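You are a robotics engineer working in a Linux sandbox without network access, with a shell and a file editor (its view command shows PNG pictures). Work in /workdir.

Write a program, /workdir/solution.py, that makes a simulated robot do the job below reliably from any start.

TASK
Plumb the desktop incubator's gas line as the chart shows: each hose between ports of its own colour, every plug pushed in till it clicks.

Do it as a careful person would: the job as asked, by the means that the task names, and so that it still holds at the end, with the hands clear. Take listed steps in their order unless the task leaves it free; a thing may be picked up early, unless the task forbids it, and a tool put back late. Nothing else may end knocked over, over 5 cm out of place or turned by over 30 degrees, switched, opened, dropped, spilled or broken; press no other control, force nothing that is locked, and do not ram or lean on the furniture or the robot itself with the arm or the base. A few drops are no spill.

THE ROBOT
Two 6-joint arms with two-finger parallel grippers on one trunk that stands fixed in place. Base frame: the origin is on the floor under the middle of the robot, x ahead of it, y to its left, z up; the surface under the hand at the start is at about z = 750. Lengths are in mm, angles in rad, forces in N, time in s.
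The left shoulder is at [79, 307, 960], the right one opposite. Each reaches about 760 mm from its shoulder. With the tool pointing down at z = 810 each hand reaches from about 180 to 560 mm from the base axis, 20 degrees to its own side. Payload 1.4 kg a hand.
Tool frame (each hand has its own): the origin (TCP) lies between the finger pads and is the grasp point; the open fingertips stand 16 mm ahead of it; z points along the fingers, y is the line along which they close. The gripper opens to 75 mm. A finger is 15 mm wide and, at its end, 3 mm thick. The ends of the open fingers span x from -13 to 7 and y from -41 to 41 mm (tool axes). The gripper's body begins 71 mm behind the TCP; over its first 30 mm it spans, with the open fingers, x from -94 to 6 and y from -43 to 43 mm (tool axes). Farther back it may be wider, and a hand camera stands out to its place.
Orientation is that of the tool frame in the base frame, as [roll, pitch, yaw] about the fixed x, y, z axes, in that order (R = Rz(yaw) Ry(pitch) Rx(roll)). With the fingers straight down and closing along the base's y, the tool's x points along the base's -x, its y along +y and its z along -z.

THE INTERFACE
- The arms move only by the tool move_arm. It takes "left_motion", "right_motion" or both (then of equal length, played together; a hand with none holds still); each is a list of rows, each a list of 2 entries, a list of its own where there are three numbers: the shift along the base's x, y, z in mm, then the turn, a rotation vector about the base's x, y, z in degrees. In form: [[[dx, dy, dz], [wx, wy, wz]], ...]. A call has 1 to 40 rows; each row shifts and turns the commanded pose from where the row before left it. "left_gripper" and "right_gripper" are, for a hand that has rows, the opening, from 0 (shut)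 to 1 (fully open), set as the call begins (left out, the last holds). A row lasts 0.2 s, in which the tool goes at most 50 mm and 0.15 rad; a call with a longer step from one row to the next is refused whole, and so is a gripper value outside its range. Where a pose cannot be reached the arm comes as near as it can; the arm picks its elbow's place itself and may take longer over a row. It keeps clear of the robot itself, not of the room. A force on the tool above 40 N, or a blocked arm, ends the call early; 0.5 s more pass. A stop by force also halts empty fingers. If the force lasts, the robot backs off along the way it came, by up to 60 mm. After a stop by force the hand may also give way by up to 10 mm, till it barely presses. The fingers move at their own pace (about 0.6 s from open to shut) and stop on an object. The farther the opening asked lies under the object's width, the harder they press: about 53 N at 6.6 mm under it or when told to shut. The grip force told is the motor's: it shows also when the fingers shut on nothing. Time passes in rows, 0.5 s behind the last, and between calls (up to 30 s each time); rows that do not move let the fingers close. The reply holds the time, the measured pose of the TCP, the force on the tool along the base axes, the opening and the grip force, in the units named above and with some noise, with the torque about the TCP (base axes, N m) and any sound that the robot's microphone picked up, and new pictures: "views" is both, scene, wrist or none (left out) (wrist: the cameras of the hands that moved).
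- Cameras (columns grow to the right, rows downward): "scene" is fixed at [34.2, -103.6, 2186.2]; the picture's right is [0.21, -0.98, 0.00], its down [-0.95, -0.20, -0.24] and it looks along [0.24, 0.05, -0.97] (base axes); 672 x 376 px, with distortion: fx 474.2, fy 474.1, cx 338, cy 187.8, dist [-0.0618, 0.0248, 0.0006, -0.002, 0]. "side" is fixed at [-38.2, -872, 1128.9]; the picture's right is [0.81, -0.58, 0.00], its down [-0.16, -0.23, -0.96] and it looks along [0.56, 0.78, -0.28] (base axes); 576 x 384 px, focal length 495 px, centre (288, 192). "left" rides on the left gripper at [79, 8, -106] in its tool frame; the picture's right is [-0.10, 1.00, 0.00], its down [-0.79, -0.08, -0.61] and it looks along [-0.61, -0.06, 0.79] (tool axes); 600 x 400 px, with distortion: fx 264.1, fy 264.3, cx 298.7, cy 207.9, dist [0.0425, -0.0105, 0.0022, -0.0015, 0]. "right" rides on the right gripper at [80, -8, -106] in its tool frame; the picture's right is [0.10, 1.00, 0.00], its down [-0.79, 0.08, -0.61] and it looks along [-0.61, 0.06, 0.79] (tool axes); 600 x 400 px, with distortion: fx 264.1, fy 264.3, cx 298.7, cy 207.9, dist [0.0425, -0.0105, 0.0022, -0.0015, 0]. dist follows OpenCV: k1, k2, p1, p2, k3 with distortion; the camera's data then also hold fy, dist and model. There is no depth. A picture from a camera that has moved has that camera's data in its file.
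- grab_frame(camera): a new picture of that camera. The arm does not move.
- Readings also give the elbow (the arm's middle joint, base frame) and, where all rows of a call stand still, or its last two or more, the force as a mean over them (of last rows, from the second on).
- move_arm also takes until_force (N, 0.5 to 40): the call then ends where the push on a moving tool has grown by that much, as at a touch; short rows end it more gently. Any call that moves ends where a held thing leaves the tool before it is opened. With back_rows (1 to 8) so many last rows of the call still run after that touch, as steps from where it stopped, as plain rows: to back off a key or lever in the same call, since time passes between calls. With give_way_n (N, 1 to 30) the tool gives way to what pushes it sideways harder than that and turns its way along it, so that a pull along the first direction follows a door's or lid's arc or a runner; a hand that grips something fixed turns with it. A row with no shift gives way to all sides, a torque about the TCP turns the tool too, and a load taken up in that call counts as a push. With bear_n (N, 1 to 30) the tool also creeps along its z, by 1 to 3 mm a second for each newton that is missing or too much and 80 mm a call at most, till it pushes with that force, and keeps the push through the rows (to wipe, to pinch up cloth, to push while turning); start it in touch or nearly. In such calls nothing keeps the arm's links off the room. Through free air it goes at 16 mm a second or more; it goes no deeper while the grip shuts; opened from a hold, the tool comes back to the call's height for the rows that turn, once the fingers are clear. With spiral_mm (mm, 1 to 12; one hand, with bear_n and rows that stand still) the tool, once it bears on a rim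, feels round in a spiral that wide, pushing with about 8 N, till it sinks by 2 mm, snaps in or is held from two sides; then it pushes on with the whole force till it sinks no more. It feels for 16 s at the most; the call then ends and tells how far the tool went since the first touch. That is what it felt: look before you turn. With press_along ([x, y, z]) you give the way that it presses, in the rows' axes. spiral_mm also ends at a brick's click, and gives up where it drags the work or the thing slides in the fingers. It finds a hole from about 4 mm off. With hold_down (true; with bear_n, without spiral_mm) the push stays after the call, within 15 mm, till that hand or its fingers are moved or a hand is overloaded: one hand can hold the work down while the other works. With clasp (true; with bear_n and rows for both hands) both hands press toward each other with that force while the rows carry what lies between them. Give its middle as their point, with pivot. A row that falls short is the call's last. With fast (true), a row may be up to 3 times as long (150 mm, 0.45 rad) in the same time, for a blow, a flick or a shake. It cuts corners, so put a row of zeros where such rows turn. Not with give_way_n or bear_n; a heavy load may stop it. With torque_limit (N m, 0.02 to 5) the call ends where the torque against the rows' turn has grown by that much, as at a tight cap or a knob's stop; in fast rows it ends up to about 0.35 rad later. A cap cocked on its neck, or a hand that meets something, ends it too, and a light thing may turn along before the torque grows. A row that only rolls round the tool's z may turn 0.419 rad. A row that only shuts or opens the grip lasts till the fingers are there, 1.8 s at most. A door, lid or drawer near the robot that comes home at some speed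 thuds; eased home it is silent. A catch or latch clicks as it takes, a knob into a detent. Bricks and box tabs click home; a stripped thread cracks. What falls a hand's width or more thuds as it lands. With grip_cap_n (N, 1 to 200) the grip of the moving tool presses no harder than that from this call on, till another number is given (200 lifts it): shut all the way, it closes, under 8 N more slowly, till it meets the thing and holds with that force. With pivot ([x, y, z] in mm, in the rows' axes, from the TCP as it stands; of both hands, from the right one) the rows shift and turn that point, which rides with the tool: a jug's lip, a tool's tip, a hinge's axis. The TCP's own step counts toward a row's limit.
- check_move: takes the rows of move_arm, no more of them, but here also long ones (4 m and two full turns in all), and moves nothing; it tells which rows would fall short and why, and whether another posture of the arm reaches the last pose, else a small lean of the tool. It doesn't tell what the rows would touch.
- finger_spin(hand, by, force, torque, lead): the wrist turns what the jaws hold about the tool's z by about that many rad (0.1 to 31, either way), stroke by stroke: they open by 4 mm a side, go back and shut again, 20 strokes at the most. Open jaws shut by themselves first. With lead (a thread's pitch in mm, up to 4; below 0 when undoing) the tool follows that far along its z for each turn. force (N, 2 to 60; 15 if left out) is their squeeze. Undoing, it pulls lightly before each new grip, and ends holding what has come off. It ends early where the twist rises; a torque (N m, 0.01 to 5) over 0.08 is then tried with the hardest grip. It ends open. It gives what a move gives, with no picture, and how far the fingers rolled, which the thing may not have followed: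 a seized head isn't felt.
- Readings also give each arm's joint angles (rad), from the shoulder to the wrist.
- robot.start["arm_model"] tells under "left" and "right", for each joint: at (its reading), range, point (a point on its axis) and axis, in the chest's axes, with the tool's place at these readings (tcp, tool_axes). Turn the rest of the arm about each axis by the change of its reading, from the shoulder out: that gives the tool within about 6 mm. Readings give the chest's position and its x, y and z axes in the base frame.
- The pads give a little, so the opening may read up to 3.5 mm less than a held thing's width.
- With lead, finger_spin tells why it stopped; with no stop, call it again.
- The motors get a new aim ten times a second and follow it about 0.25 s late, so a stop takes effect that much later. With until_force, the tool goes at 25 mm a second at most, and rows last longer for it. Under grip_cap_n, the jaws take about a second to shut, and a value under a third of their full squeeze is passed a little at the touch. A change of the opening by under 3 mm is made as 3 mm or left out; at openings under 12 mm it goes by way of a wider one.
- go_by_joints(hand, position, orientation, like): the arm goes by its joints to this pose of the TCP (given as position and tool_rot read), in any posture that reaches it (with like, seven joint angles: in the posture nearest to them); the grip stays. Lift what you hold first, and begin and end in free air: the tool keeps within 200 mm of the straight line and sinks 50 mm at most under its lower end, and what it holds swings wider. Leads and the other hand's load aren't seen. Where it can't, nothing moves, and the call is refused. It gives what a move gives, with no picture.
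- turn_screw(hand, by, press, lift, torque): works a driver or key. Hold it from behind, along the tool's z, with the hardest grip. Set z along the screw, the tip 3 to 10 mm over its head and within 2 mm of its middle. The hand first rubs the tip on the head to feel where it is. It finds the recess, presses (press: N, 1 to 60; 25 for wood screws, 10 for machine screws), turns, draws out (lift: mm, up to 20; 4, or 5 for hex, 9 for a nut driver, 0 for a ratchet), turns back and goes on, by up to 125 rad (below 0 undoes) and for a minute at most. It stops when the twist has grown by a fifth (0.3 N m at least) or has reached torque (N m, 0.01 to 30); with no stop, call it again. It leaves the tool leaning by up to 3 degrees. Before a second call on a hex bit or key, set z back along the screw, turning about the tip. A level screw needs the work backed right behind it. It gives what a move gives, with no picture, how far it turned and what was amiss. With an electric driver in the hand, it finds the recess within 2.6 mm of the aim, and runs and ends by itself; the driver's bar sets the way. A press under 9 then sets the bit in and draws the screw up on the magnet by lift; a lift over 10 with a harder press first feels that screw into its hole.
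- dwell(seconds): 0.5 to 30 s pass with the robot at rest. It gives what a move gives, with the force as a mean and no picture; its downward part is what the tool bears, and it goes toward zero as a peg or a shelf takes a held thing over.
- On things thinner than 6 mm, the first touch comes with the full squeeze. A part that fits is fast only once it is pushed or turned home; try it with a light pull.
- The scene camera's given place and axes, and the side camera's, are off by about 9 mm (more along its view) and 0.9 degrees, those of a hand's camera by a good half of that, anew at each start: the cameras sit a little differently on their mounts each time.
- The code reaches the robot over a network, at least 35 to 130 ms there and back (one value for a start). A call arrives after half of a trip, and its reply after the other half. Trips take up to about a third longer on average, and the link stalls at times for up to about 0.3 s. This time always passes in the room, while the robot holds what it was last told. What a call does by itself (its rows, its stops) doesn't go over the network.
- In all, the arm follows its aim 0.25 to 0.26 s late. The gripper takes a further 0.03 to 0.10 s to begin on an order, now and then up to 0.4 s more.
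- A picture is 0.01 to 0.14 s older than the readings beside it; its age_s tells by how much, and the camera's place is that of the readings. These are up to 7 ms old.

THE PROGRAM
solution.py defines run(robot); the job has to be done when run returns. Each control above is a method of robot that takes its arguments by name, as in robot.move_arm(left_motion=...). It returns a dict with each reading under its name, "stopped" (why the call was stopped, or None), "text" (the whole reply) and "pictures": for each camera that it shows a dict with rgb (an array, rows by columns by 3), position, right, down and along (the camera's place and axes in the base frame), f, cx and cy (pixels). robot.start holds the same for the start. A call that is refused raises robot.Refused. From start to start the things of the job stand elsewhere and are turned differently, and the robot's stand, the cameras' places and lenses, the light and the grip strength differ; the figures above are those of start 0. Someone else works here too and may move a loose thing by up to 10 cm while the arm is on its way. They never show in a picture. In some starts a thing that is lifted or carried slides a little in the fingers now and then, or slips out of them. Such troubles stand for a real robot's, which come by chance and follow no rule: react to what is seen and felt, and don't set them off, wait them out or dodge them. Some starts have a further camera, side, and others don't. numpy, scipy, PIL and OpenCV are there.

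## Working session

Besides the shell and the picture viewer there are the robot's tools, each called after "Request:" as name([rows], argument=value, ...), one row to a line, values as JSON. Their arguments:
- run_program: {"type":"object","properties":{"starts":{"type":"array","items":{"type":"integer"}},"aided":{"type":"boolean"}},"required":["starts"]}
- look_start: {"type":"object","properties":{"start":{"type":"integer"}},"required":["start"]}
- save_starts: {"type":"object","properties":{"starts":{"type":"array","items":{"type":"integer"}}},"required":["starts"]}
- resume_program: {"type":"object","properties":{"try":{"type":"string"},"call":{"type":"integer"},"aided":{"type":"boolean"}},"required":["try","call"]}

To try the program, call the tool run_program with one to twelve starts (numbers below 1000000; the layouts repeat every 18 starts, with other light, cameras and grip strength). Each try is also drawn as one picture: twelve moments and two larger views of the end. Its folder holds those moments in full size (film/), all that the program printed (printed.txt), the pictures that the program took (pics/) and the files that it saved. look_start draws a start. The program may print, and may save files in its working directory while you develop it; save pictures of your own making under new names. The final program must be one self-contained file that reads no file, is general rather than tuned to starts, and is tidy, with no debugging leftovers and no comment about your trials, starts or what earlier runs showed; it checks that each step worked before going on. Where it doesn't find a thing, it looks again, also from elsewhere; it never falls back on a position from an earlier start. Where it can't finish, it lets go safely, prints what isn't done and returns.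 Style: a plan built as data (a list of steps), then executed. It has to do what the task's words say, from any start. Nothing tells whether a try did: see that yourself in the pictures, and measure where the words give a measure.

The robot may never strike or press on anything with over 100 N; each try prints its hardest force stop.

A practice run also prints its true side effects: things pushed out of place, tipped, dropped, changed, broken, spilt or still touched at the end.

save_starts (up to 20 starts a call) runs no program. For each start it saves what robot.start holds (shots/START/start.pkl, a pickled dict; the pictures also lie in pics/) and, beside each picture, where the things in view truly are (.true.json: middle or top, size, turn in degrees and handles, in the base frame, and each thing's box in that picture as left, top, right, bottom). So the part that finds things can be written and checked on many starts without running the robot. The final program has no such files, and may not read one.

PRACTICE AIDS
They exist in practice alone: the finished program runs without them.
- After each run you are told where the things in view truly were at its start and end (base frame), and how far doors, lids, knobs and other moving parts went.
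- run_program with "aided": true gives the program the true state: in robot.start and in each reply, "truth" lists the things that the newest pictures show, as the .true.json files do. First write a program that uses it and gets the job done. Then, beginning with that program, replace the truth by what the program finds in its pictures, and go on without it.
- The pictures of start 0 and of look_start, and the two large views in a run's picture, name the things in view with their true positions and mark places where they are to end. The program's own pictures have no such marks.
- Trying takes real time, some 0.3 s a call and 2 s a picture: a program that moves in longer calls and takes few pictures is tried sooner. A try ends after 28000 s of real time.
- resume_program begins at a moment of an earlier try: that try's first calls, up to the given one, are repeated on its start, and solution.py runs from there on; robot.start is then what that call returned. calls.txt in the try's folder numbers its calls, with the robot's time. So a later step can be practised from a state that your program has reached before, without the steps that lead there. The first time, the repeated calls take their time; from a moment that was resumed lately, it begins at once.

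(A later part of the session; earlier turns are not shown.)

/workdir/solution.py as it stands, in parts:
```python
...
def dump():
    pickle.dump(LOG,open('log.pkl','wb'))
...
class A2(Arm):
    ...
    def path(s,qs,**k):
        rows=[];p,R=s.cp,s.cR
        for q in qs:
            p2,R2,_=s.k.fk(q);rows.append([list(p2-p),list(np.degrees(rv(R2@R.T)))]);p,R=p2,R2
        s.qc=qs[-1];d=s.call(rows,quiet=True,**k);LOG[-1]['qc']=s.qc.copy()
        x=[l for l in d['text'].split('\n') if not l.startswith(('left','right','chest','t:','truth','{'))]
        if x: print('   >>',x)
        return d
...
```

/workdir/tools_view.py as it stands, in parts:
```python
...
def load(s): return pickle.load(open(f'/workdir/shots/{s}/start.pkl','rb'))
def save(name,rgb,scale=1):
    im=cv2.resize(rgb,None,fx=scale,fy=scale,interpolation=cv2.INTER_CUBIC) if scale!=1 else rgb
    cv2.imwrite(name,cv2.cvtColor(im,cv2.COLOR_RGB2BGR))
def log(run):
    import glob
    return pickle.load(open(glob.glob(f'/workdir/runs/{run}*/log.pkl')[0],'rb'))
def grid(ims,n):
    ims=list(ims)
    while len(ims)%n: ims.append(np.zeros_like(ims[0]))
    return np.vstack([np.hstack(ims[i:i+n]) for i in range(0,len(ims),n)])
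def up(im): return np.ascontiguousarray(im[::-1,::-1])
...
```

```bash
mkdir -p /workdir/src && cd /workdir && cat > src/a_motion.py <<'E'
import cv2
import numpy as np
from scipy import ndimage
from scipy.spatial.transform import Rotation

# ---------------------------------------------------------------- arms
# Lengths in mm, angles in rad, base frame unless said otherwise.

JOINTS = [0, 1, 3, 4, 5, 6]                            # the six that move
STIFFNESS = np.array([80, 80, 80, 10, 10, 10.0])       # N m / rad of the joint servos
FRICTION = np.array([6, 20, 16, 14, 14, 12]) * 1e-3    # lag at which a joint slides
X, Y, Z = np.eye(3)


def turn(rotvec):
    return cv2.Rodrigues(np.asarray(rotvec, float))[0]


def rotvec(matrix):
    return Rotation.from_matrix(matrix).as_rotvec()


def along(heading):
    return np.array([np.cos(heading), np.sin(heading), 0.0])


def tool(heading, lean):
    """Tool axes with the fingers leaning from straight down toward a heading."""
    return turn(Z * heading) @ turn(-Y * lean) @ np.diag([-1.0, 1.0, -1.0])


class Chain:
    """Kinematics of one arm."""

    def __init__(self, start, side):
        model, chest = start["arm_model"][side], np.array(start["chest position"])
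        self.rest = np.array(model["at"])[JOINTS]
        self.limits = np.array(model["range"])[JOINTS]
        self.points = np.array(model["point"])[JOINTS] + chest
        axes = np.array(model["axis"])[JOINTS]
        self.axes = axes / np.linalg.norm(axes, axis=1, keepdims=True)
        self.tcp = np.array(model["tcp"]) + chest
        self.frame = Rotation.from_matrix(np.array(model["tool_axes"]).T).as_matrix()

    def forward(self, q):
        """Position, axes and Jacobian of the tool."""
        rot, shift, axes, points = np.eye(3), np.zeros(3), [], []
        for axis, point, angle in zip(self.axes, self.points, q - self.rest):
            axes.append(rot @ axis)
            points.append(rot @ point + shift)
            step = turn(axis * angle)
            shift, rot = shift + rot @ (point - step @ point), rot @ step
        position, axes = rot @ self.tcp + shift, np.array(axes)
        return position, rot @ self.frame, np.vstack([np.cross(axes, position - points).T, axes.T])

    def inverse(self, position, frame, q):
        """Joint angles near q for a pose, or None if it is out of reach."""
        for _ in range(40):
            p, rot, jacobian = self.forward(q)
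            step = np.linalg.lstsq(jacobian, np.r_[position - p, rotvec(frame @ rot.T)], rcond=None)[0]
            size = np.abs(step).max()
            q = q + step * min(1.0, 0.3 / max(size, 1e-9))
            if size < 1e-5:
                return q if np.all((q > self.limits[:, 0]) & (q < self.limits[:, 1])) else None
        return None
E
cat > src/dev.py <<'E'


# ---- development only
import pickle as _pickle, traceback as _tb
np.set_printoptions(precision=1, suppress=True, linewidth=170)
LOG = []
class _Spy:
    def __init__(s, r): s._r = r; s.start = r.start; s.Refused = r.Refused; LOG.append(dict(call='start', d=r.start))
    def __getattr__(s, n):
        def f(**k):
            d = getattr(s._r, n)(**k); LOG.append(dict(call=n, k=k, d=d)); return d
        return f
_run = run
def run(robot):
    try: _run(_Spy(robot))
    except Exception: print(_tb.format_exc()[-900:])
    finally: _pickle.dump(LOG, open('log.pkl', 'wb'))
E
cat > e11.py <<'E'
class A:
    def __init__(s,robot,side):
        s.r=robot;s.side=side;s.chain=Chain(robot.start,side);s.read(robot.start);s.aim=s.q.copy();s.cp,s.cR,_=s.chain.forward(s.q)
    def read(s,d):
        s.q=s.chain.inverse(np.array(d[s.side+'_position']),Rotation.from_euler('xyz',d[s.side+'_tool_rot']).as_matrix(),np.array(d[s.side+'_joint angles'])[JOINTS])
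    def play(s,path,grip=None,**k):
        rows=[]
        for q in path:
            p,R,_=s.chain.forward(q);n=int(max(1,np.ceil(np.linalg.norm(p-s.cp)/44),np.ceil(np.linalg.norm(rotvec(R@s.cR.T))/.13)))
            for w in np.linspace(s.aim,q,n+1)[1:]:
                p,R,_=s.chain.forward(w);a=np.round(p-s.cp,1);b=np.round(np.degrees(rotvec(R@s.cR.T)),1)
                s.cp=s.cp+a;s.cR=turn(np.radians(b))@s.cR;rows.append([a.tolist(),b.tolist()])
            s.aim=q
        k[s.side+'_motion']=rows
        if grip is not None:k[s.side+'_gripper']=grip
        d=s.r.move_arm(**k);s.read(d);LOG[-1]['aim']=s.aim
        if d['stopped']: print(d['stopped'])
    def go(s,p,R,**k):
        p0,R0,_=s.chain.forward(s.q);w=rotvec(R@R0.T);n=int(max(2,np.ceil(np.linalg.norm(p-p0)/35),np.ceil(np.linalg.norm(w)/.11)));q=s.q;path=[]
        for t in np.linspace(0,1,n+1)[1:]:
            q=s.chain.inverse(p0+(p-p0)*t,turn(w*t)@R0,q);path.append(q)
        s.play(path+[q],**k)
def run(robot):
    L,R=A(robot,'left'),A(robot,'right')
    def go(a,s,x,y,z,yaw,pitch,**k): a.go(np.array([x,s*y,z],float),tool(np.radians(s*yaw),np.radians(pitch)),**k)
    go(L,1,300,430,1000,0,0);go(R,-1,300,430,1000,0,0)
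    for a,s in ((L,1),(R,-1)):
        for P in [(340,420,1000,0,-10),(340,250,1000,0,-10),(340,70,1000,0,-5),(420,150,900,20,35),(430,130,920,0,35),(430,350,920,-25,35)]: go(a,s,*P,views='wrist')
        for P in [(440,280,850,0,32),(440,60,850,-20,32)]: go(a,s,*P,grip=.42,views='wrist')
        go(a,s,400,200,930,0,20);go(a,s,300,430,1000,0,0,grip=1)
E
cat src/a_motion.py e11.py src/dev.py > solution.py
cat > fake.py <<'E'
import pickle,numpy as np,sys
from scipy.spatial.transform import Rotation as Rot
g={};exec(open('solution.py').read(),g)
class Fake:
    class Refused(Exception): pass
    def __init__(s): s.start=pickle.load(open('shots/0/start.pkl','rb'));s.d=dict(s.start,stopped=None);s.ch={n:g['Chain'](s.start,n) for n in('left','right')}
    def move_arm(s,**k):
        for n in ('left','right'):
            assert len(k.get(n+'_motion',[]))<=40
            for a,b in k.get(n+'_motion',[]):
                assert np.linalg.norm(a)<50 and np.linalg.norm(np.radians(b))<.15
                s.d[n+'_position']=np.add(s.d[n+'_position'],a);R=Rot.from_rotvec(b,degrees=True)*Rot.from_euler('xyz',s.d[n+'_tool_rot']);s.d[n+'_tool_rot']=R.as_euler('xyz')
                q=np.array(s.d[n+'_joint angles']);q[g['JOINTS']]=s.ch[n].inverse(s.d[n+'_position'],R.as_matrix(),q[g['JOINTS']]);s.d[n+'_joint angles']=q
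        return dict(s.d)
g['run'](Fake());print(len(g['LOG']))
E
python fake.py; rm -f log.pkl; rm -rf runs/011_*
```

```text
Traceback (most recent call last):
  File "<string>", line 110, in run
  File "<string>", line 93, in run
  File "<string>", line 90, in go
  File "<string>", line 87, in go
  File "<string>", line 74, in play
  File "<string>", line 48, in forward
TypeError: unsupported operand type(s) for -: 'NoneType' and 'float'

3
```

```bash
cd /workdir && python - <<'E'
exec(open('src/a_motion.py').read())
from tools_view import *
c=Chain(load(0),'left')
for z in (920,960,1000,1030):
  for x in (220,260,300,340):
    print(z,x,[min([p for p in range(-40,20,2) if (q:=c.inverse(np.array([x,y,z],float),tool(0,np.radians(p)),np.array([np.arctan2(y-300,x-60),.2,1.8,1,1.57,np.arctan2(y-300,x-60)]))) is not None and q[3]<1.45]+[99]) for y in (0,70,150,300,430)])
E
```

```text
920 220 [-24, -30, -32, -32, -32]
920 260 [-18, -24, -26, -28, -28]
920 300 [-12, -18, -22, -24, -22]
920 340 [-6, -12, -16, -18, -16]
960 220 [-12, -18, -20, -18, -18]
960 260 [-8, -12, -16, -16, -16]
960 300 [-2, -8, -12, -14, -12]
960 340 [2, -4, -8, -10, -8]
1000 220 [2, -4, -4, -2, -4]
1000 260 [6, 0, -4, -2, -4]
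1000 300 [8, 2, -2, -2, -2]
1000 340 [12, 6, 2, 0, 0]
1030 220 [16, 8, 8, 10, 8]
1030 260 [16, 10, 6, 6, 6]
1030 300 [18, 10, 6, 6, 6]
1030 340 [99, 12, 8, 6, 8]
```

```bash
cd /workdir && sed -i 's/(340,420,1000,0,-10),(340,250,1000,0,-10),(340,70,1000,0,-5)/(290,420,980,0,0),(290,250,980,0,0),(290,80,980,0,0)/' e11.py && cat src/a_motion.py e11.py src/dev.py > solution.py && python fake.py; rm -f log.pkl
```

```text
23
```

Request:
run_program(starts=[0,3,5,7,10,11,14,15,16])

```text
start 0: the program ran to its end; ended at 42 s after 22 calls; force stops 0; side effects: none; picture: runs/012_start0/film.png
truly, at the start (base frame, mm): black gas hose middle [296.0, 367.0, 753.0]; black hose plug middle [410.0, 384.0, 758.0], turned -97.0 degrees; black hose plug middle [404.0, 325.0, 758.0], turned -97.0 degrees; black gas hose middle [252.0, 131.0, 753.0]; black hose plug middle [361.0, 94.0, 758.0], turned -124.0 degrees; black hose plug middle [328.0, 44.0, 758.0], turned -124.0 degrees; yellow gas hose middle [349.0, 232.0, 753.0]; yellow hose plug middle [465.0, 207.0, 758.0], turned -117.0 degrees; yellow hose plug middle [438.0, 153.0, 758.0], turned -117.0 degrees; blue gas hose middle [349.0, -29.0, 753.0]; blue hose plug middle [467.0, -14.0, 758.0], turned -97.0 degrees; blue hose plug middle [460.0, -74.0, 758.0], turned -97.0 degrees; green gas hose middle [255.0, -294.0, 753.0]; green hose plug middle [360.0, -246.0, 758.0], turned -80.0 degrees; green hose plug middle [370.0, -305.0, 758.0], turned -80.0 degrees; blue gas hose middle [330.0, -429.0, 753.0]
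truly, at the end (base frame, mm): black gas hose middle [296.0, 367.0, 753.0]; black hose plug middle [410.0, 384.0, 758.0], turned -97.0 degrees; black hose plug middle [404.0, 325.0, 758.0], turned -97.0 degrees; black gas hose middle [252.0, 131.0, 753.0]; black hose plug middle [361.0, 94.0, 758.0], turned -124.0 degrees; black hose plug middle [328.0, 44.0, 758.0], turned -124.0 degrees; yellow gas hose middle [349.0, 232.0, 753.0]; yellow hose plug middle [465.0, 207.0, 758.0], turned -117.0 degrees; yellow hose plug middle [438.0, 153.0, 758.0], turned -117.0 degrees; blue gas hose middle [349.0, -29.0, 753.0]; blue hose plug middle [467.0, -14.0, 758.0], turned -97.0 degrees; blue hose plug middle [460.0, -74.0, 758.0], turned -97.0 degrees; green gas hose middle [255.0, -294.0, 753.0]; green hose plug middle [360.0, -246.0, 758.0], turned -80.0 degrees; green hose plug middle [370.0, -305.0, 758.0], turned -80.0 degrees; blue gas hose middle [330.0, -429.0, 753.0]

start 3: the program ran to its end; ended at 41 s after 22 calls; force stops 0; side effects: none; picture: runs/012_start3/film.png
truly, at the start (base frame, mm): black gas hose middle [311.0, 493.0, 753.0]; black hose plug middle [421.0, 457.0, 758.0], turned -123.0 degrees; black hose plug middle [388.0, 407.0, 758.0], turned -123.0 degrees; black gas hose middle [378.0, 204.0, 753.0]; black hose plug middle [497.0, 225.0, 758.0], turned -116.0 degrees; black hose plug middle [471.0, 171.0, 758.0], turned -116.0 degrees; yellow gas hose middle [310.0, 250.0, 753.0]; yellow hose plug middle [412.0, 311.0, 758.0], turned -73.0 degrees; yellow hose plug middle [429.0, 254.0, 758.0], turned -74.0 degrees; blue gas hose middle [342.0, 51.0, 753.0]; blue hose plug middle [445.0, 109.0, 758.0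], turned -75.0 degrees; blue hose plug middle [460.0, 51.0, 758.0], turned -75.0 degrees; green gas hose middle [257.0, -201.0, 752.0]; green hose plug middle [355.0, -140.0, 758.0], turned -73.0 degrees; green hose plug middle [373.0, -198.0, 759.0], turned -74.0 degrees; blue gas hose middle [396.0, -284.0, 753.0]
truly, at the end (base frame, mm): black gas hose middle [311.0, 493.0, 753.0]; black hose plug middle [421.0, 457.0, 758.0], turned -123.0 degrees; black hose plug middle [388.0, 407.0, 758.0], turned -123.0 degrees; black gas hose middle [378.0, 204.0, 753.0]; black hose plug middle [497.0, 225.0, 758.0], turned -116.0 degrees; black hose plug middle [471.0, 171.0, 758.0], turned -116.0 degrees; yellow gas hose middle [310.0, 250.0, 753.0]; yellow hose plug middle [412.0, 311.0, 758.0], turned -73.0 degrees; yellow hose plug middle [429.0, 254.0, 758.0], turned -74.0 degrees; blue gas hose middle [342.0, 51.0, 753.0]; blue hose plug middle [445.0, 109.0, 758.0], turned -75.0 degrees; blue hose plug middle [460.0, 51.0, 758.0], turned -75.0 degrees; green gas hose middle [257.0, -201.0, 752.0]; green hose plug middle [355.0, -140.0, 758.0], turned -73.0 degrees; green hose plug middle [373.0, -198.0, 759.0], turned -74.0 degrees; blue gas hose middle [396.0, -284.0, 753.0]

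start 5: the program ran to its end; ended at 43 s after 22 calls; force stops 0; side effects: none; picture: runs/012_start5/film.png
truly, at the start (base frame, mm): black gas hose middle [282.0, 414.0, 753.0]; black hose plug middle [397.0, 409.0, 758.0], turned -108.0 degrees; black hose plug middle [379.0, 351.0, 758.0], turned -108.0 degrees; black gas hose middle [359.0, 91.0, 753.0]; black hose plug middle [440.0, 173.0, 758.0], turned -60.0 degrees; black hose plug middle [470.0, 121.0, 758.0], turned -60.0 degrees; yellow gas hose middle [341.0, 305.0, 753.0]; yellow hose plug middle [459.0, 292.0, 758.0], turned -111.0 degrees; yellow hose plug middle [438.0, 236.0, 758.0], turned -111.0 degrees; blue gas hose middle [364.0, -64.0, 756.0]; blue hose plug middle [416.0, 37.0, 758.0], turned -46.0 degrees; blue hose plug middle [466.0, 5.0, 758.0], turned -43.0 degrees; green gas hose middle [377.0, -95.0, 755.0]; green hose plug middle [493.0, -78.0, 759.0], turned -94.0 degrees; green hose plug middle [483.0, -109.0, 758.0], turned -80.0 degrees; blue gas hose middle [407.0, -404.0, 753.0]
truly, at the end (base frame, mm): black gas hose middle [282.0, 414.0, 753.0]; black hose plug middle [397.0, 409.0, 758.0], turned -108.0 degrees; black hose plug middle [379.0, 351.0, 758.0], turned -108.0 degrees; black gas hose middle [359.0, 91.0, 753.0]; black hose plug middle [440.0, 173.0, 758.0], turned -60.0 degrees; black hose plug middle [470.0, 121.0, 758.0], turned -60.0 degrees; yellow gas hose middle [341.0, 305.0, 753.0]; yellow hose plug middle [459.0, 292.0, 758.0], turned -111.0 degrees; yellow hose plug middle [438.0, 236.0, 758.0], turned -111.0 degrees; blue gas hose middle [364.0, -64.0, 756.0]; blue hose plug middle [416.0, 37.0, 758.0], turned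 -46.0 degrees; blue hose plug middle [466.0, 5.0, 758.0], turned -43.0 degrees; green gas hose middle [377.0, -95.0, 755.0]; green hose plug middle [493.0, -78.0, 759.0], turned -94.0 degrees; green hose plug middle [483.0, -109.0, 758.0], turned -80.0 degrees; blue gas hose middle [407.0, -404.0, 753.0]

start 7: the program ran to its end; ended at 40 s after 22 calls; force stops 0; side effects: none; picture: runs/012_start7/film.png
truly, at the start (base frame, mm): black gas hose middle [364.0, 514.0, 753.0]; black hose plug middle [480.0, 517.0, 758.0], turned -104.0 degrees; black hose plug middle [465.0, 459.0, 758.0], turned -104.0 degrees; black gas hose middle [355.0, 227.0, 753.0]; black hose plug middle [466.0, 261.0, 758.0], turned -88.0 degrees; black hose plug middle [468.0, 201.0, 758.0], turned -88.0 degrees; yellow gas hose middle [315.0, 383.0, 753.0]; yellow hose plug middle [432.0, 363.0, 758.0], turned -115.0 degrees; yellow hose plug middle [407.0, 308.0, 758.0], turned -115.0 degrees; blue gas hose middle [299.0, 29.0, 753.0]; blue hose plug middle [374.0, 123.0, 758.0], turned -55.0 degrees; blue hose plug middle [406.0, 77.0, 758.0], turned -50.0 degrees; green gas hose middle [368.0, 23.0, 755.0]; green hose plug middle [482.0, 3.0, 758.0], turned -117.0 degrees; green hose plug middle [457.0, -53.0, 758.0], turned -116.0 degrees; blue gas hose middle [412.0, -414.0, 753.0]
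truly, at the end (base frame, mm): black gas hose middle [364.0, 514.0, 753.0]; black hose plug middle [480.0, 517.0, 758.0], turned -104.0 degrees; black hose plug middle [465.0, 459.0, 758.0], turned -104.0 degrees; black gas hose middle [355.0, 227.0, 753.0]; black hose plug middle [466.0, 261.0, 758.0], turned -88.0 degrees; black hose plug middle [468.0, 201.0, 758.0], turned -88.0 degrees; yellow gas hose middle [315.0, 383.0, 753.0]; yellow hose plug middle [432.0, 363.0, 758.0], turned -115.0 degrees; yellow hose plug middle [407.0, 308.0, 758.0], turned -115.0 degrees; blue gas hose middle [299.0, 29.0, 753.0]; blue hose plug middle [374.0, 123.0, 758.0], turned -55.0 degrees; blue hose plug middle [406.0, 77.0, 758.0], turned -50.0 degrees; green gas hose middle [368.0, 23.0, 755.0]; green hose plug middle [482.0, 3.0, 758.0], turned -117.0 degrees; green hose plug middle [457.0, -53.0, 758.0], turned -116.0 degrees; blue gas hose middle [412.0, -414.0, 753.0]

start 10: the program ran to its end; ended at 41 s after 22 calls; force stops 0; side effects: none; picture: runs/012_start10/film.png
truly, at the start (base frame, mm): black gas hose middle [331.0, 390.0, 753.0]; black hose plug middle [437.0, 437.0, 758.0], turned -81.0 degrees; black hose plug middle [446.0, 377.0, 758.0], turned -82.0 degrees; black gas hose middle [325.0, 105.0, 755.0]; black hose plug middle [428.0, 131.0, 758.0], turned 115.0 degrees; black hose plug middle [435.0, 101.0, 760.0], turned 78.0 degrees; yellow gas hose middle [366.0, 234.0, 753.0]; yellow hose plug middle [469.0, 297.0, 758.0], turned -71.0 degrees; yellow hose plug middle [482.0, 239.0, 758.0], turned -71.0 degrees; blue gas hose middle [377.0, -38.0, 753.0]; blue hose plug middle [490.0, -1.0, 758.0], turned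 -87.0 degrees; blue hose plug middle [493.0, -60.0, 758.0], turned -88.0 degrees; green gas hose middle [290.0, -121.0, 754.0]; green hose plug middle [398.0, -128.0, 758.0], turned -108.0 degrees; green hose plug middle [400.0, -154.0, 759.0], turned -98.0 degrees; blue gas hose middle [360.0, -475.0, 753.0]
truly, at the end (base frame, mm): black gas hose middle [331.0, 390.0, 753.0]; black hose plug middle [437.0, 437.0, 758.0], turned -81.0 degrees; black hose plug middle [446.0, 377.0, 758.0], turned -82.0 degrees; black gas hose middle [325.0, 105.0, 755.0]; black hose plug middle [428.0, 131.0, 758.0], turned 115.0 degrees; black hose plug middle [435.0, 101.0, 760.0], turned 78.0 degrees; yellow gas hose middle [366.0, 234.0, 753.0]; yellow hose plug middle [469.0, 297.0, 758.0], turned -71.0 degrees; yellow hose plug middle [482.0, 239.0, 758.0], turned -71.0 degrees; blue gas hose middle [377.0, -38.0, 753.0]; blue hose plug middle [490.0, -1.0, 758.0], turned -87.0 degrees; blue hose plug middle [493.0, -60.0, 758.0], turned -88.0 degrees; green gas hose middle [290.0, -121.0, 754.0]; green hose plug middle [398.0, -128.0, 758.0], turned -108.0 degrees; green hose plug middle [400.0, -154.0, 759.0], turned -98.0 degrees; blue gas hose middle [360.0, -475.0, 753.0]

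start 11: the program ran to its end; ended at 43 s after 22 calls; force stops 0; side effects: none; picture: runs/012_start11/film.png
truly, at the start (base frame, mm): black gas hose middle [348.0, 319.0, 753.0]; black hose plug middle [442.0, 387.0, 758.0], turned -69.0 degrees; black hose plug middle [463.0, 331.0, 758.0], turned -69.0 degrees; black gas hose middle [258.0, 86.0, 757.0]; black hose plug middle [366.0, 61.0, 758.0], turned 86.0 degrees; black hose plug middle [350.0, 35.0, 760.0], turned 51.0 degrees; yellow gas hose middle [292.0, 151.0, 753.0]; yellow hose plug middle [383.0, 224.0, 758.0], turned -66.0 degrees; yellow hose plug middle [410.0, 173.0, 758.0], turned -67.0 degrees; blue gas hose middle [260.0, -18.0, 753.0]; blue hose plug middle [378.0, -6.0, 758.0], turned -99.0 degrees; blue hose plug middle [369.0, -66.0, 758.0], turned -99.0 degrees; green gas hose middle [279.0, -143.0, 753.0]; green hose plug middle [394.0, -131.0, 758.0], turned -99.0 degrees; green hose plug middle [385.0, -190.0, 758.0], turned -99.0 degrees; blue gas hose middle [341.0, -501.0, 753.0]
truly, at the end (base frame, mm): black gas hose middle [348.0, 319.0, 753.0]; black hose plug middle [442.0, 387.0, 758.0], turned -69.0 degrees; black hose plug middle [463.0, 331.0, 758.0], turned -69.0 degrees; black gas hose middle [258.0, 86.0, 757.0]; black hose plug middle [366.0, 61.0, 758.0], turned 86.0 degrees; black hose plug middle [350.0, 35.0, 760.0], turned 51.0 degrees; yellow gas hose middle [292.0, 151.0, 753.0]; yellow hose plug middle [383.0, 224.0, 758.0], turned -66.0 degrees; yellow hose plug middle [410.0, 173.0, 758.0], turned -67.0 degrees; blue gas hose middle [260.0, -18.0, 753.0]; blue hose plug middle [378.0, -6.0, 758.0], turned -99.0 degrees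; blue hose plug middle [369.0, -66.0, 758.0], turned -99.0 degrees; green gas hose middle [279.0, -143.0, 753.0]; green hose plug middle [394.0, -131.0, 758.0], turned -99.0 degrees; green hose plug middle [385.0, -190.0, 758.0], turned -99.0 degrees; blue gas hose middle [341.0, -501.0, 753.0]

start 14: the program ran to its end; ended at 40 s after 22 calls; force stops 0; side effects: none; picture: runs/012_start14/film.png
truly, at the start (base frame, mm): black gas hose middle [393.0, 407.0, 753.0]; black hose plug middle [497.0, 459.0, 758.0], turned -78.0 degrees; black hose plug middle [509.0, 401.0, 758.0], turned -78.0 degrees; black gas hose middle [371.0, 141.0, 753.0]; black hose plug middle [477.0, 187.0, 758.0], turned -82.0 degrees; black hose plug middle [486.0, 128.0, 758.0], turned -82.0 degrees; yellow gas hose middle [297.0, 257.0, 753.0]; yellow hose plug middle [410.0, 293.0, 758.0], turned -86.0 degrees; yellow hose plug middle [413.0, 233.0, 758.0], turned -86.0 degrees; blue gas hose middle [379.0, 19.0, 753.0]; blue hose plug middle [492.0, 58.0, 758.0], turned -85.0 degrees; blue hose plug middle [496.0, -2.0, 758.0], turned -86.0 degrees; green gas hose middle [291.0, -67.0, 753.0]; green hose plug middle [407.0, -58.0, 758.0], turned -101.0 degrees; green hose plug middle [395.0, -117.0, 758.0], turned -101.0 degrees; blue gas hose middle [374.0, -305.0, 753.0]
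truly, at the end (base frame, mm): black gas hose middle [393.0, 407.0, 753.0]; black hose plug middle [497.0, 459.0, 758.0], turned -78.0 degrees; black hose plug middle [509.0, 401.0, 758.0], turned -78.0 degrees; black gas hose middle [371.0, 141.0, 753.0]; black hose plug middle [477.0, 187.0, 758.0], turned -82.0 degrees; black hose plug middle [486.0, 128.0, 758.0], turned -82.0 degrees; yellow gas hose middle [297.0, 257.0, 753.0]; yellow hose plug middle [410.0, 293.0, 758.0], turned -86.0 degrees; yellow hose plug middle [413.0, 233.0, 758.0], turned -86.0 degrees; blue gas hose middle [379.0, 19.0, 753.0]; blue hose plug middle [492.0, 58.0, 758.0], turned -85.0 degrees; blue hose plug middle [496.0, -2.0, 758.0], turned -86.0 degrees; green gas hose middle [291.0, -67.0, 753.0]; green hose plug middle [407.0, -58.0, 758.0], turned -101.0 degrees; green hose plug middle [395.0, -117.0, 758.0], turned -101.0 degrees; blue gas hose middle [374.0, -305.0, 753.0]

start 15: the program ran to its end; ended at 41 s after 22 calls; force stops 0; side effects: none; picture: runs/012_start15/film.png
truly, at the start (base frame, mm): black gas hose middle [296.0, 273.0, 756.0]; black hose plug middle [372.0, 359.0, 758.0], turned -56.0 degrees; black hose plug middle [398.0, 321.0, 758.0], turned -49.0 degrees; black gas hose middle [378.0, 88.0, 753.0]; black hose plug middle [493.0, 79.0, 758.0], turned -109.0 degrees; black hose plug middle [474.0, 23.0, 758.0], turned -109.0 degrees; yellow gas hose middle [285.0, 227.0, 754.0]; yellow hose plug middle [397.0, 185.0, 759.0], turned -123.0 degrees; yellow hose plug middle [379.0, 172.0, 758.0], turned -104.0 degrees; blue gas hose middle [297.0, -67.0, 753.0]; blue hose plug middle [401.0, -10.0, 758.0], turned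 -76.0 degrees; blue hose plug middle [416.0, -68.0, 758.0], turned -76.0 degrees; green gas hose middle [307.0, -223.0, 754.0]; green hose plug middle [427.0, -236.0, 758.0], turned -109.0 degrees; green hose plug middle [387.0, -305.0, 759.0], turned -117.0 degrees; blue gas hose middle [379.0, -486.0, 753.0]
truly, at the end (base frame, mm): black gas hose middle [296.0, 273.0, 756.0]; black hose plug middle [372.0, 359.0, 758.0], turned -56.0 degrees; black hose plug middle [398.0, 321.0, 758.0], turned -49.0 degrees; black gas hose middle [378.0, 88.0, 753.0]; black hose plug middle [493.0, 79.0, 758.0], turned -109.0 degrees; black hose plug middle [474.0, 23.0, 758.0], turned -109.0 degrees; yellow gas hose middle [285.0, 227.0, 754.0]; yellow hose plug middle [397.0, 185.0, 759.0], turned -123.0 degrees; yellow hose plug middle [379.0, 172.0, 758.0], turned -104.0 degrees; blue gas hose middle [297.0, -67.0, 753.0]; blue hose plug middle [401.0, -10.0, 758.0], turned -76.0 degrees; blue hose plug middle [416.0, -68.0, 758.0], turned -76.0 degrees; green gas hose middle [307.0, -223.0, 754.0]; green hose plug middle [427.0, -236.0, 758.0], turned -109.0 degrees; green hose plug middle [387.0, -305.0, 759.0], turned -117.0 degrees; blue gas hose middle [379.0, -486.0, 753.0]

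start 16: the program ran to its end; ended at 44 s after 22 calls; force stops 0; side effects: none; picture: runs/012_start16/film.png
truly, at the start (base frame, mm): black gas hose middle [248.0, 421.0, 753.0]; black hose plug middle [360.0, 449.0, 758.0], turned -90.0 degrees; black hose plug middle [360.0, 389.0, 758.0], turned -91.0 degrees; black gas hose middle [255.0, 189.0, 753.0]; black hose plug middle [370.0, 186.0, 758.0], turned -105.0 degrees; black hose plug middle [354.0, 128.0, 758.0], turned -107.0 degrees; yellow gas hose middle [266.0, 335.0, 753.0]; yellow hose plug middle [385.0, 324.0, 758.0], turned -110.0 degrees; yellow hose plug middle [364.0, 268.0, 758.0], turned -110.0 degrees; blue gas hose middle [327.0, 128.0, 755.0]; blue hose plug middle [444.0, 117.0, 758.0], turned -108.0 degrees; blue hose plug middle [427.0, 67.0, 758.0], turned -108.0 degrees; green gas hose middle [294.0, -97.0, 755.0]; green hose plug middle [401.0, -42.0, 758.0], turned -74.0 degrees; green hose plug middle [399.0, -83.0, 758.0], turned -64.0 degrees; blue gas hose middle [296.0, -306.0, 753.0]
truly, at the end (base frame, mm): black gas hose middle [248.0, 421.0, 753.0]; black hose plug middle [360.0, 449.0, 758.0], turned -90.0 degrees; black hose plug middle [360.0, 389.0, 758.0], turned -91.0 degrees; black gas hose middle [255.0, 189.0, 753.0]; black hose plug middle [370.0, 186.0, 758.0], turned -105.0 degrees; black hose plug middle [354.0, 128.0, 758.0], turned -107.0 degrees; yellow gas hose middle [266.0, 335.0, 753.0]; yellow hose plug middle [385.0, 324.0, 758.0], turned -110.0 degrees; yellow hose plug middle [364.0, 268.0, 758.0], turned -110.0 degrees; blue gas hose middle [327.0, 128.0, 755.0]; blue hose plug middle [444.0, 117.0, 758.0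], turned -108.0 degrees; blue hose plug middle [427.0, 67.0, 758.0], turned -108.0 degrees; green gas hose middle [294.0, -97.0, 755.0]; green hose plug middle [401.0, -42.0, 758.0], turned -74.0 degrees; green hose plug middle [399.0, -83.0, 758.0], turned -64.0 degrees; blue gas hose middle [296.0, -306.0, 753.0]
```

```bash
cd /workdir && cat >> tools_view.py <<'E'
def rlog(name): return pickle.load(open(f'/workdir/runs/{name}/log.pkl','rb'))
def views(L): return [(n,l['d'],l['d']['pictures'][n]) for l in L[1:] for n in ('left','right') if n in l['d'].get('pictures',{})]
E
python - <<'E'
from tools_view import *
V=views(rlog('012_start5'))
save('tmp/a.png',grid([up(v[2]['rgb']) for v in V],4),.8)
print({k:v for k,v in V[0][2].items() if k!='rgb'})
E
```

```text
{'position': array([ 211.4,  431. , 1087. ]), 'right': array([ 0.1007,  0.9949, -0.0066]), 'down': array([ 0.8022, -0.0772,  0.5919]), 'along': array([ 0.5885, -0.065 , -0.806 ]), 'f': 264.1, 'cx': 298.7, 'cy': 207.9, 'fy': 264.3, 'dist': array([ 0.0425, -0.0105,  0.0022, -0.0015,  0.    ]), 'model': 'radial', 'age_s': 0.081}
```

View /workdir/tmp/a.png

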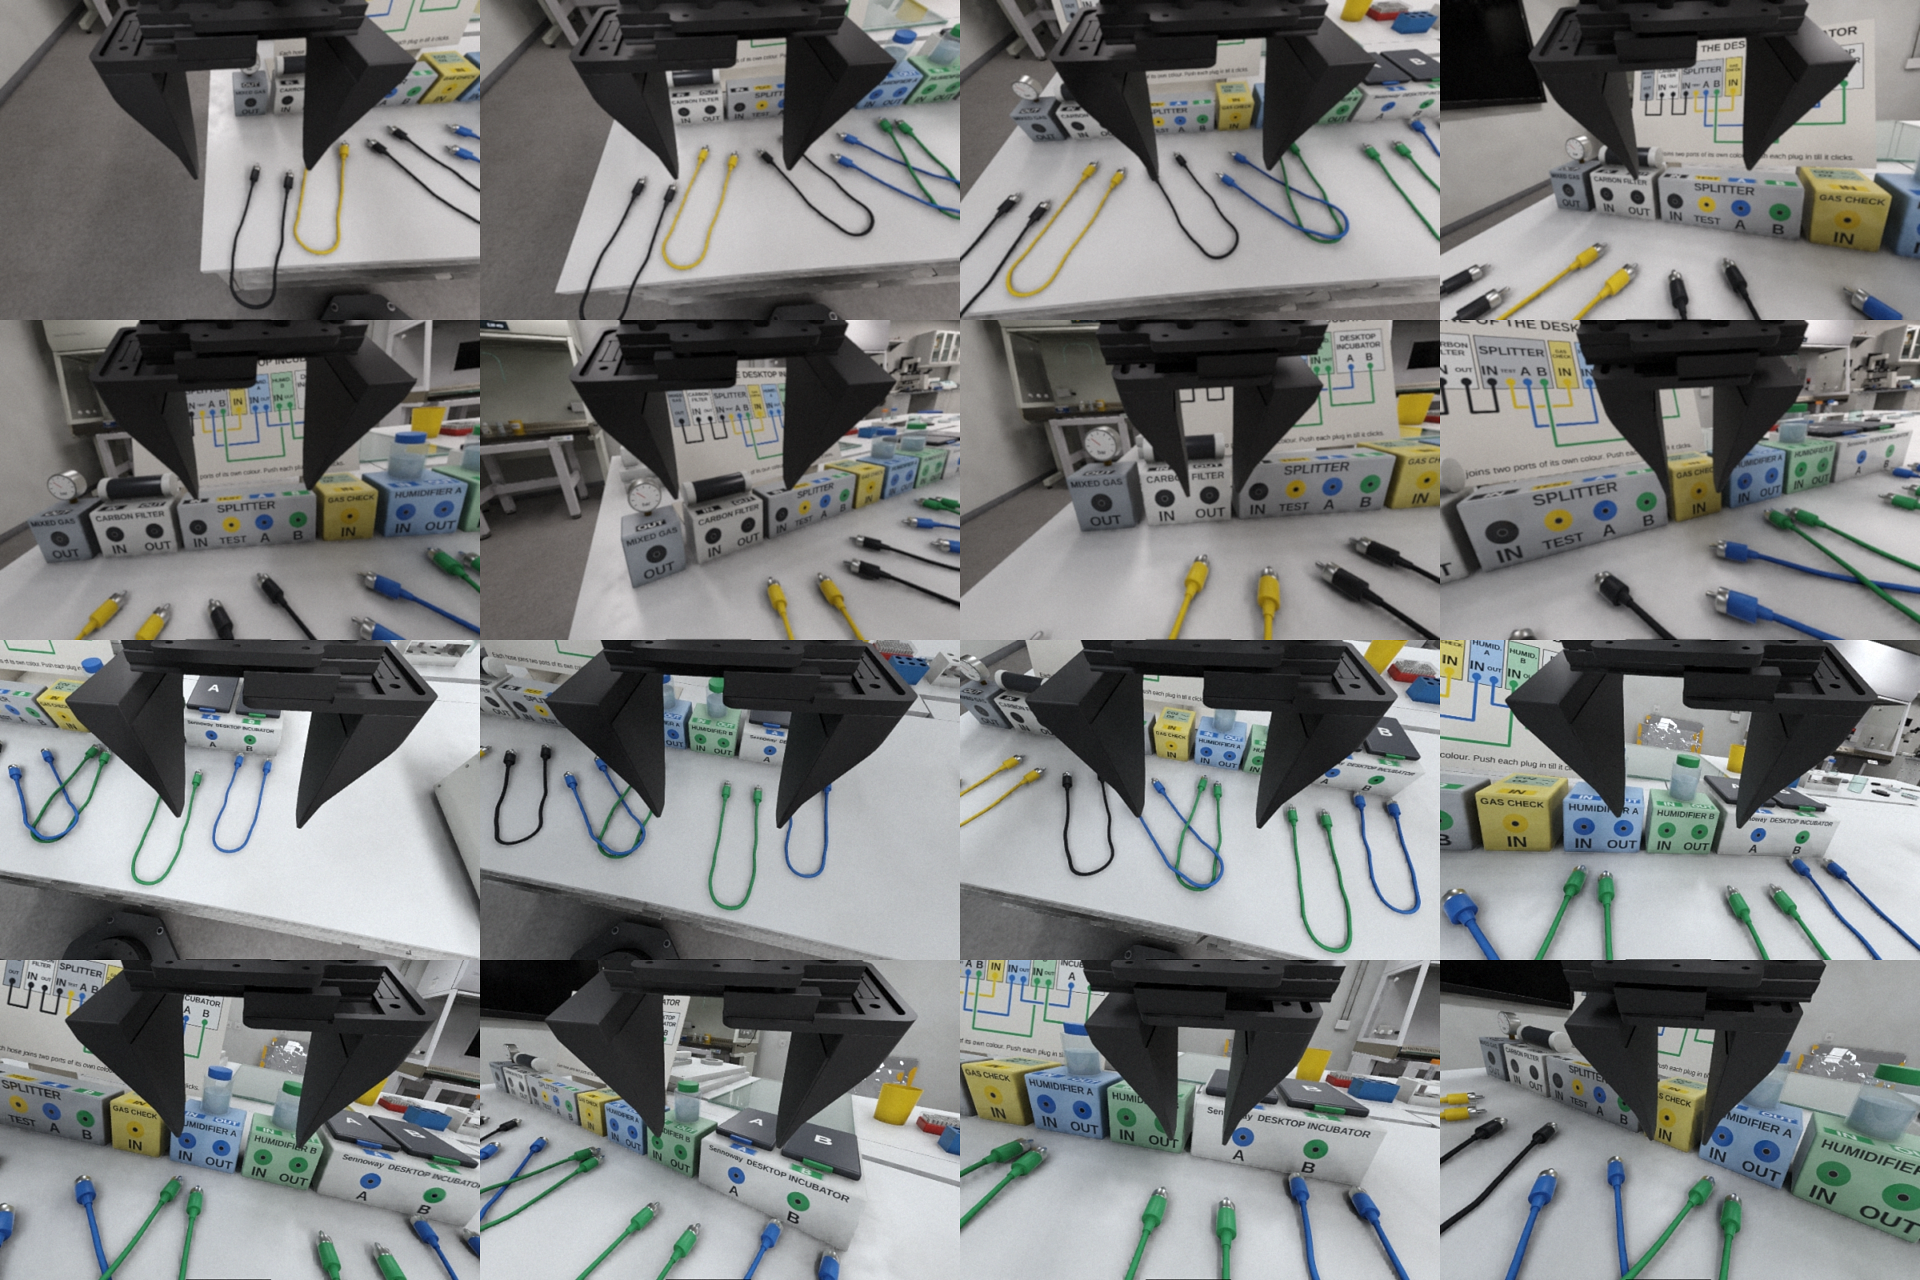

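```bash
cd /workdir && python - <<'E'
from tools_view import *
import numpy as np
out=[]
for idx in ((8,9,10,11,12,13),(14,15)):
    ims=[views(rlog('012_start5'))[i][2]['rgb'] for i in idx]
    m=np.max(ims,0).astype(np.float32);m=(255*(m/255)**.6).astype(np.uint8)[150:400]
    m=cv2.resize(m,None,fx=2.5,fy=2.5,interpolation=cv2.INTER_CUBIC)
    for u in range(0,600,50): cv2.line(m,(int(u*2.5),0),(int(u*2.5),8),(255,0,0));cv2.putText(m,str(u),(int(u*2.5),20),0,.45,(255,0,0))
    for v in range(150,400,25): cv2.line(m,(0,int((v-150)*2.5)),(8,int((v-150)*2.5)),(255,0,0));cv2.putText(m,str(v),(10,int((v-150)*2.5)+5),0,.45,(255,0,0))
    out.append(m)
save('tmp/a.png',np.vstack(out))
print([v[1]['right_finger_gap'] for v in views(rlog('012_start5'))])
E
```

```text
[75.0, 75.0, 75.0, 75.0, 75.0, 75.0, 75.0, 75.0, 75.0, 75.0, 75.0, 75.0, 75.0, 75.0, 31.0, 31.0]
```

View /workdir/tmp/a.png

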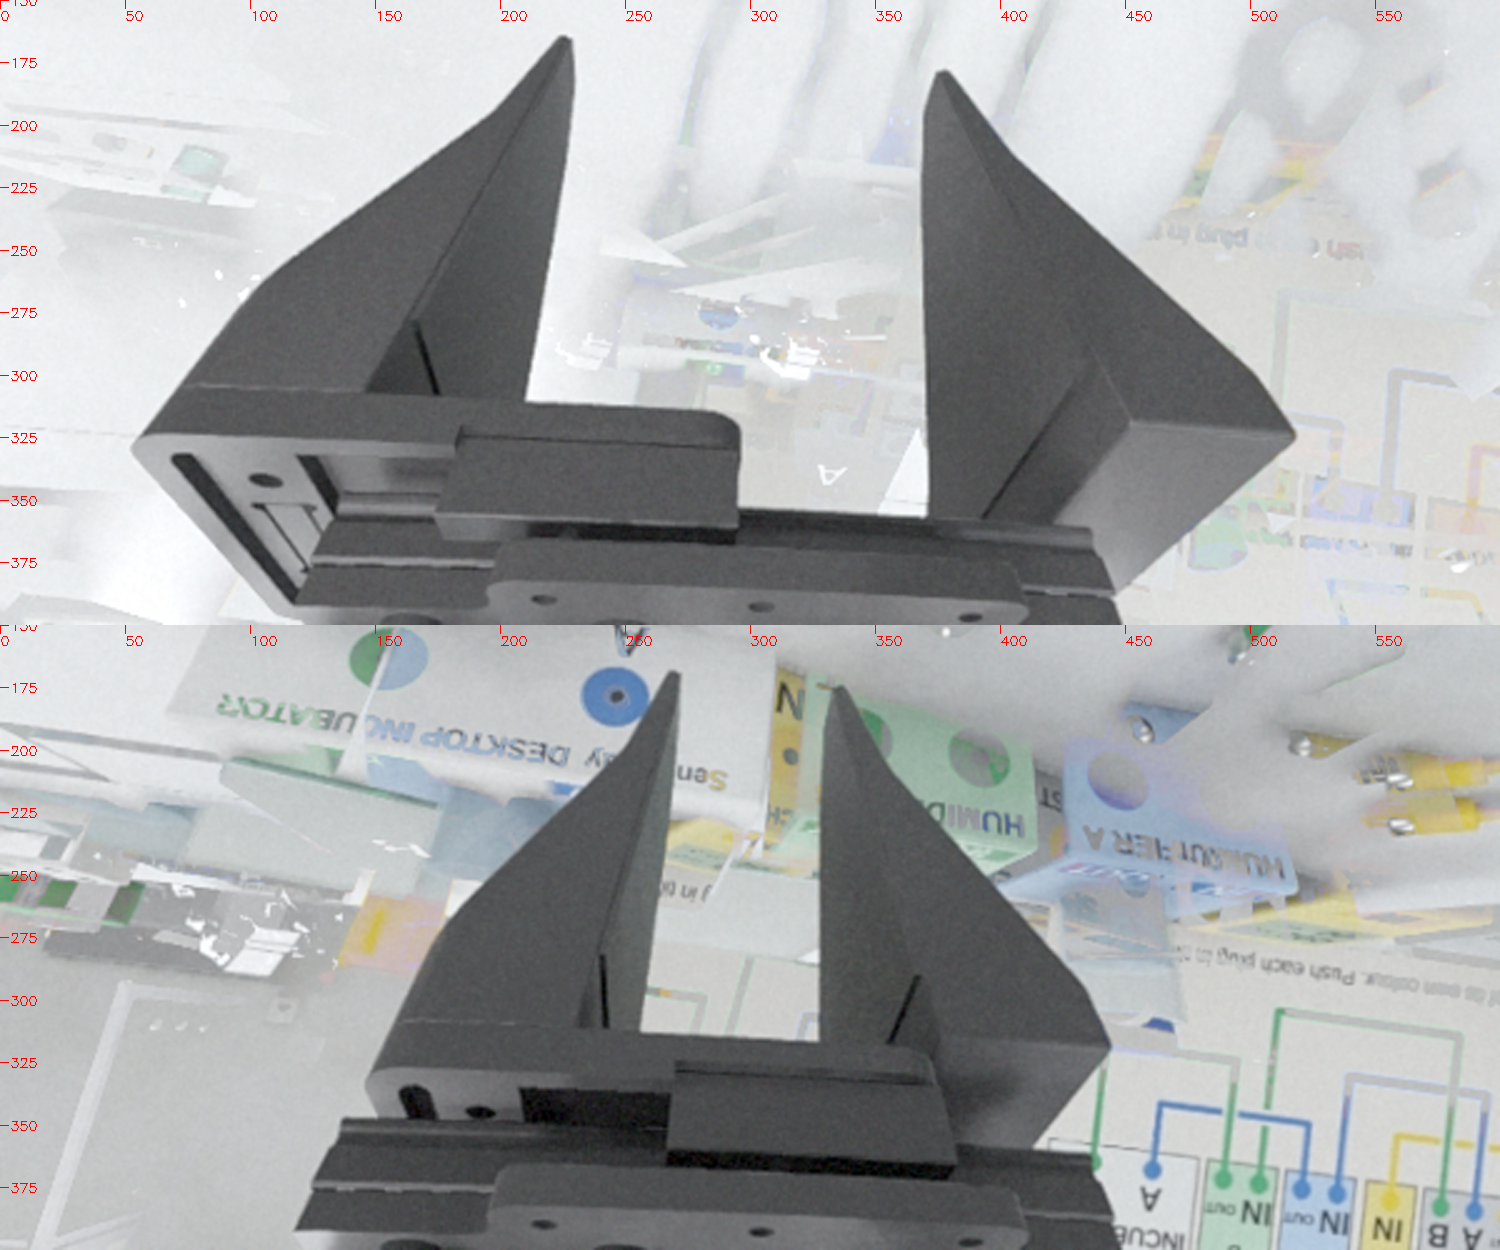

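```bash
cd /workdir && python - <<'E'
from tools_view import *; from geo import *
np.set_printoptions(precision=1,suppress=True)
n,d,p=views(rlog('012_start5'))[8];c=Cam(p);P=np.array(d['right_position']);R=Rot.from_euler('xyz',d['right_tool_rot']).as_matrix()
c.c=(c.c-P)@R;c.R=R.T@c.R;print(c.c)
import copy
for sg,a,b in [(-1,(226,165),(269,169)),(-1,(229,185),(271,185)),(-1,(197,195),(247,200)),(-1,(102,265),(181,268)),(-1,(53,329),(146,333)),(1,(377,178),(335,174)),(1,(370,195),(330,195)),(1,(405,211),(357,208)),(1,(502,299),(434,296)),(1,(518,324),(444,318))]:
    c2=copy.copy(c);c2.c=c.c+[0,sg*22,0];print(sg,tri([c,c2],[a,b]))
for uv,y in (((210,310),-37.5),((371,356),37.5)):
    v=c.ray(uv)[0];print(c.c+v*(y-c.c[1])/v[1])
E
```

```text
[  80.2   -8.7 -106.2]
-1 [ 10.7 -39.5  15. ]
-1 [  1.9 -37.9  11.7]
-1 [  7.9 -47.1  -9.4]
-1 [ 13.7 -59.6 -54.1]
-1 [  9.2 -62.9 -71. ]
1 [12.8 38.5 11.7]
1 [ 0.9 38.  11.5]
1 [ 10.4  46.4 -12.1]
1 [ 11.6  62.7 -56.4]
1 [ 11.7  62.4 -64.1]
[-32.6 -37.5 -39.5]
[-46.4  37.5 -49.7]
```

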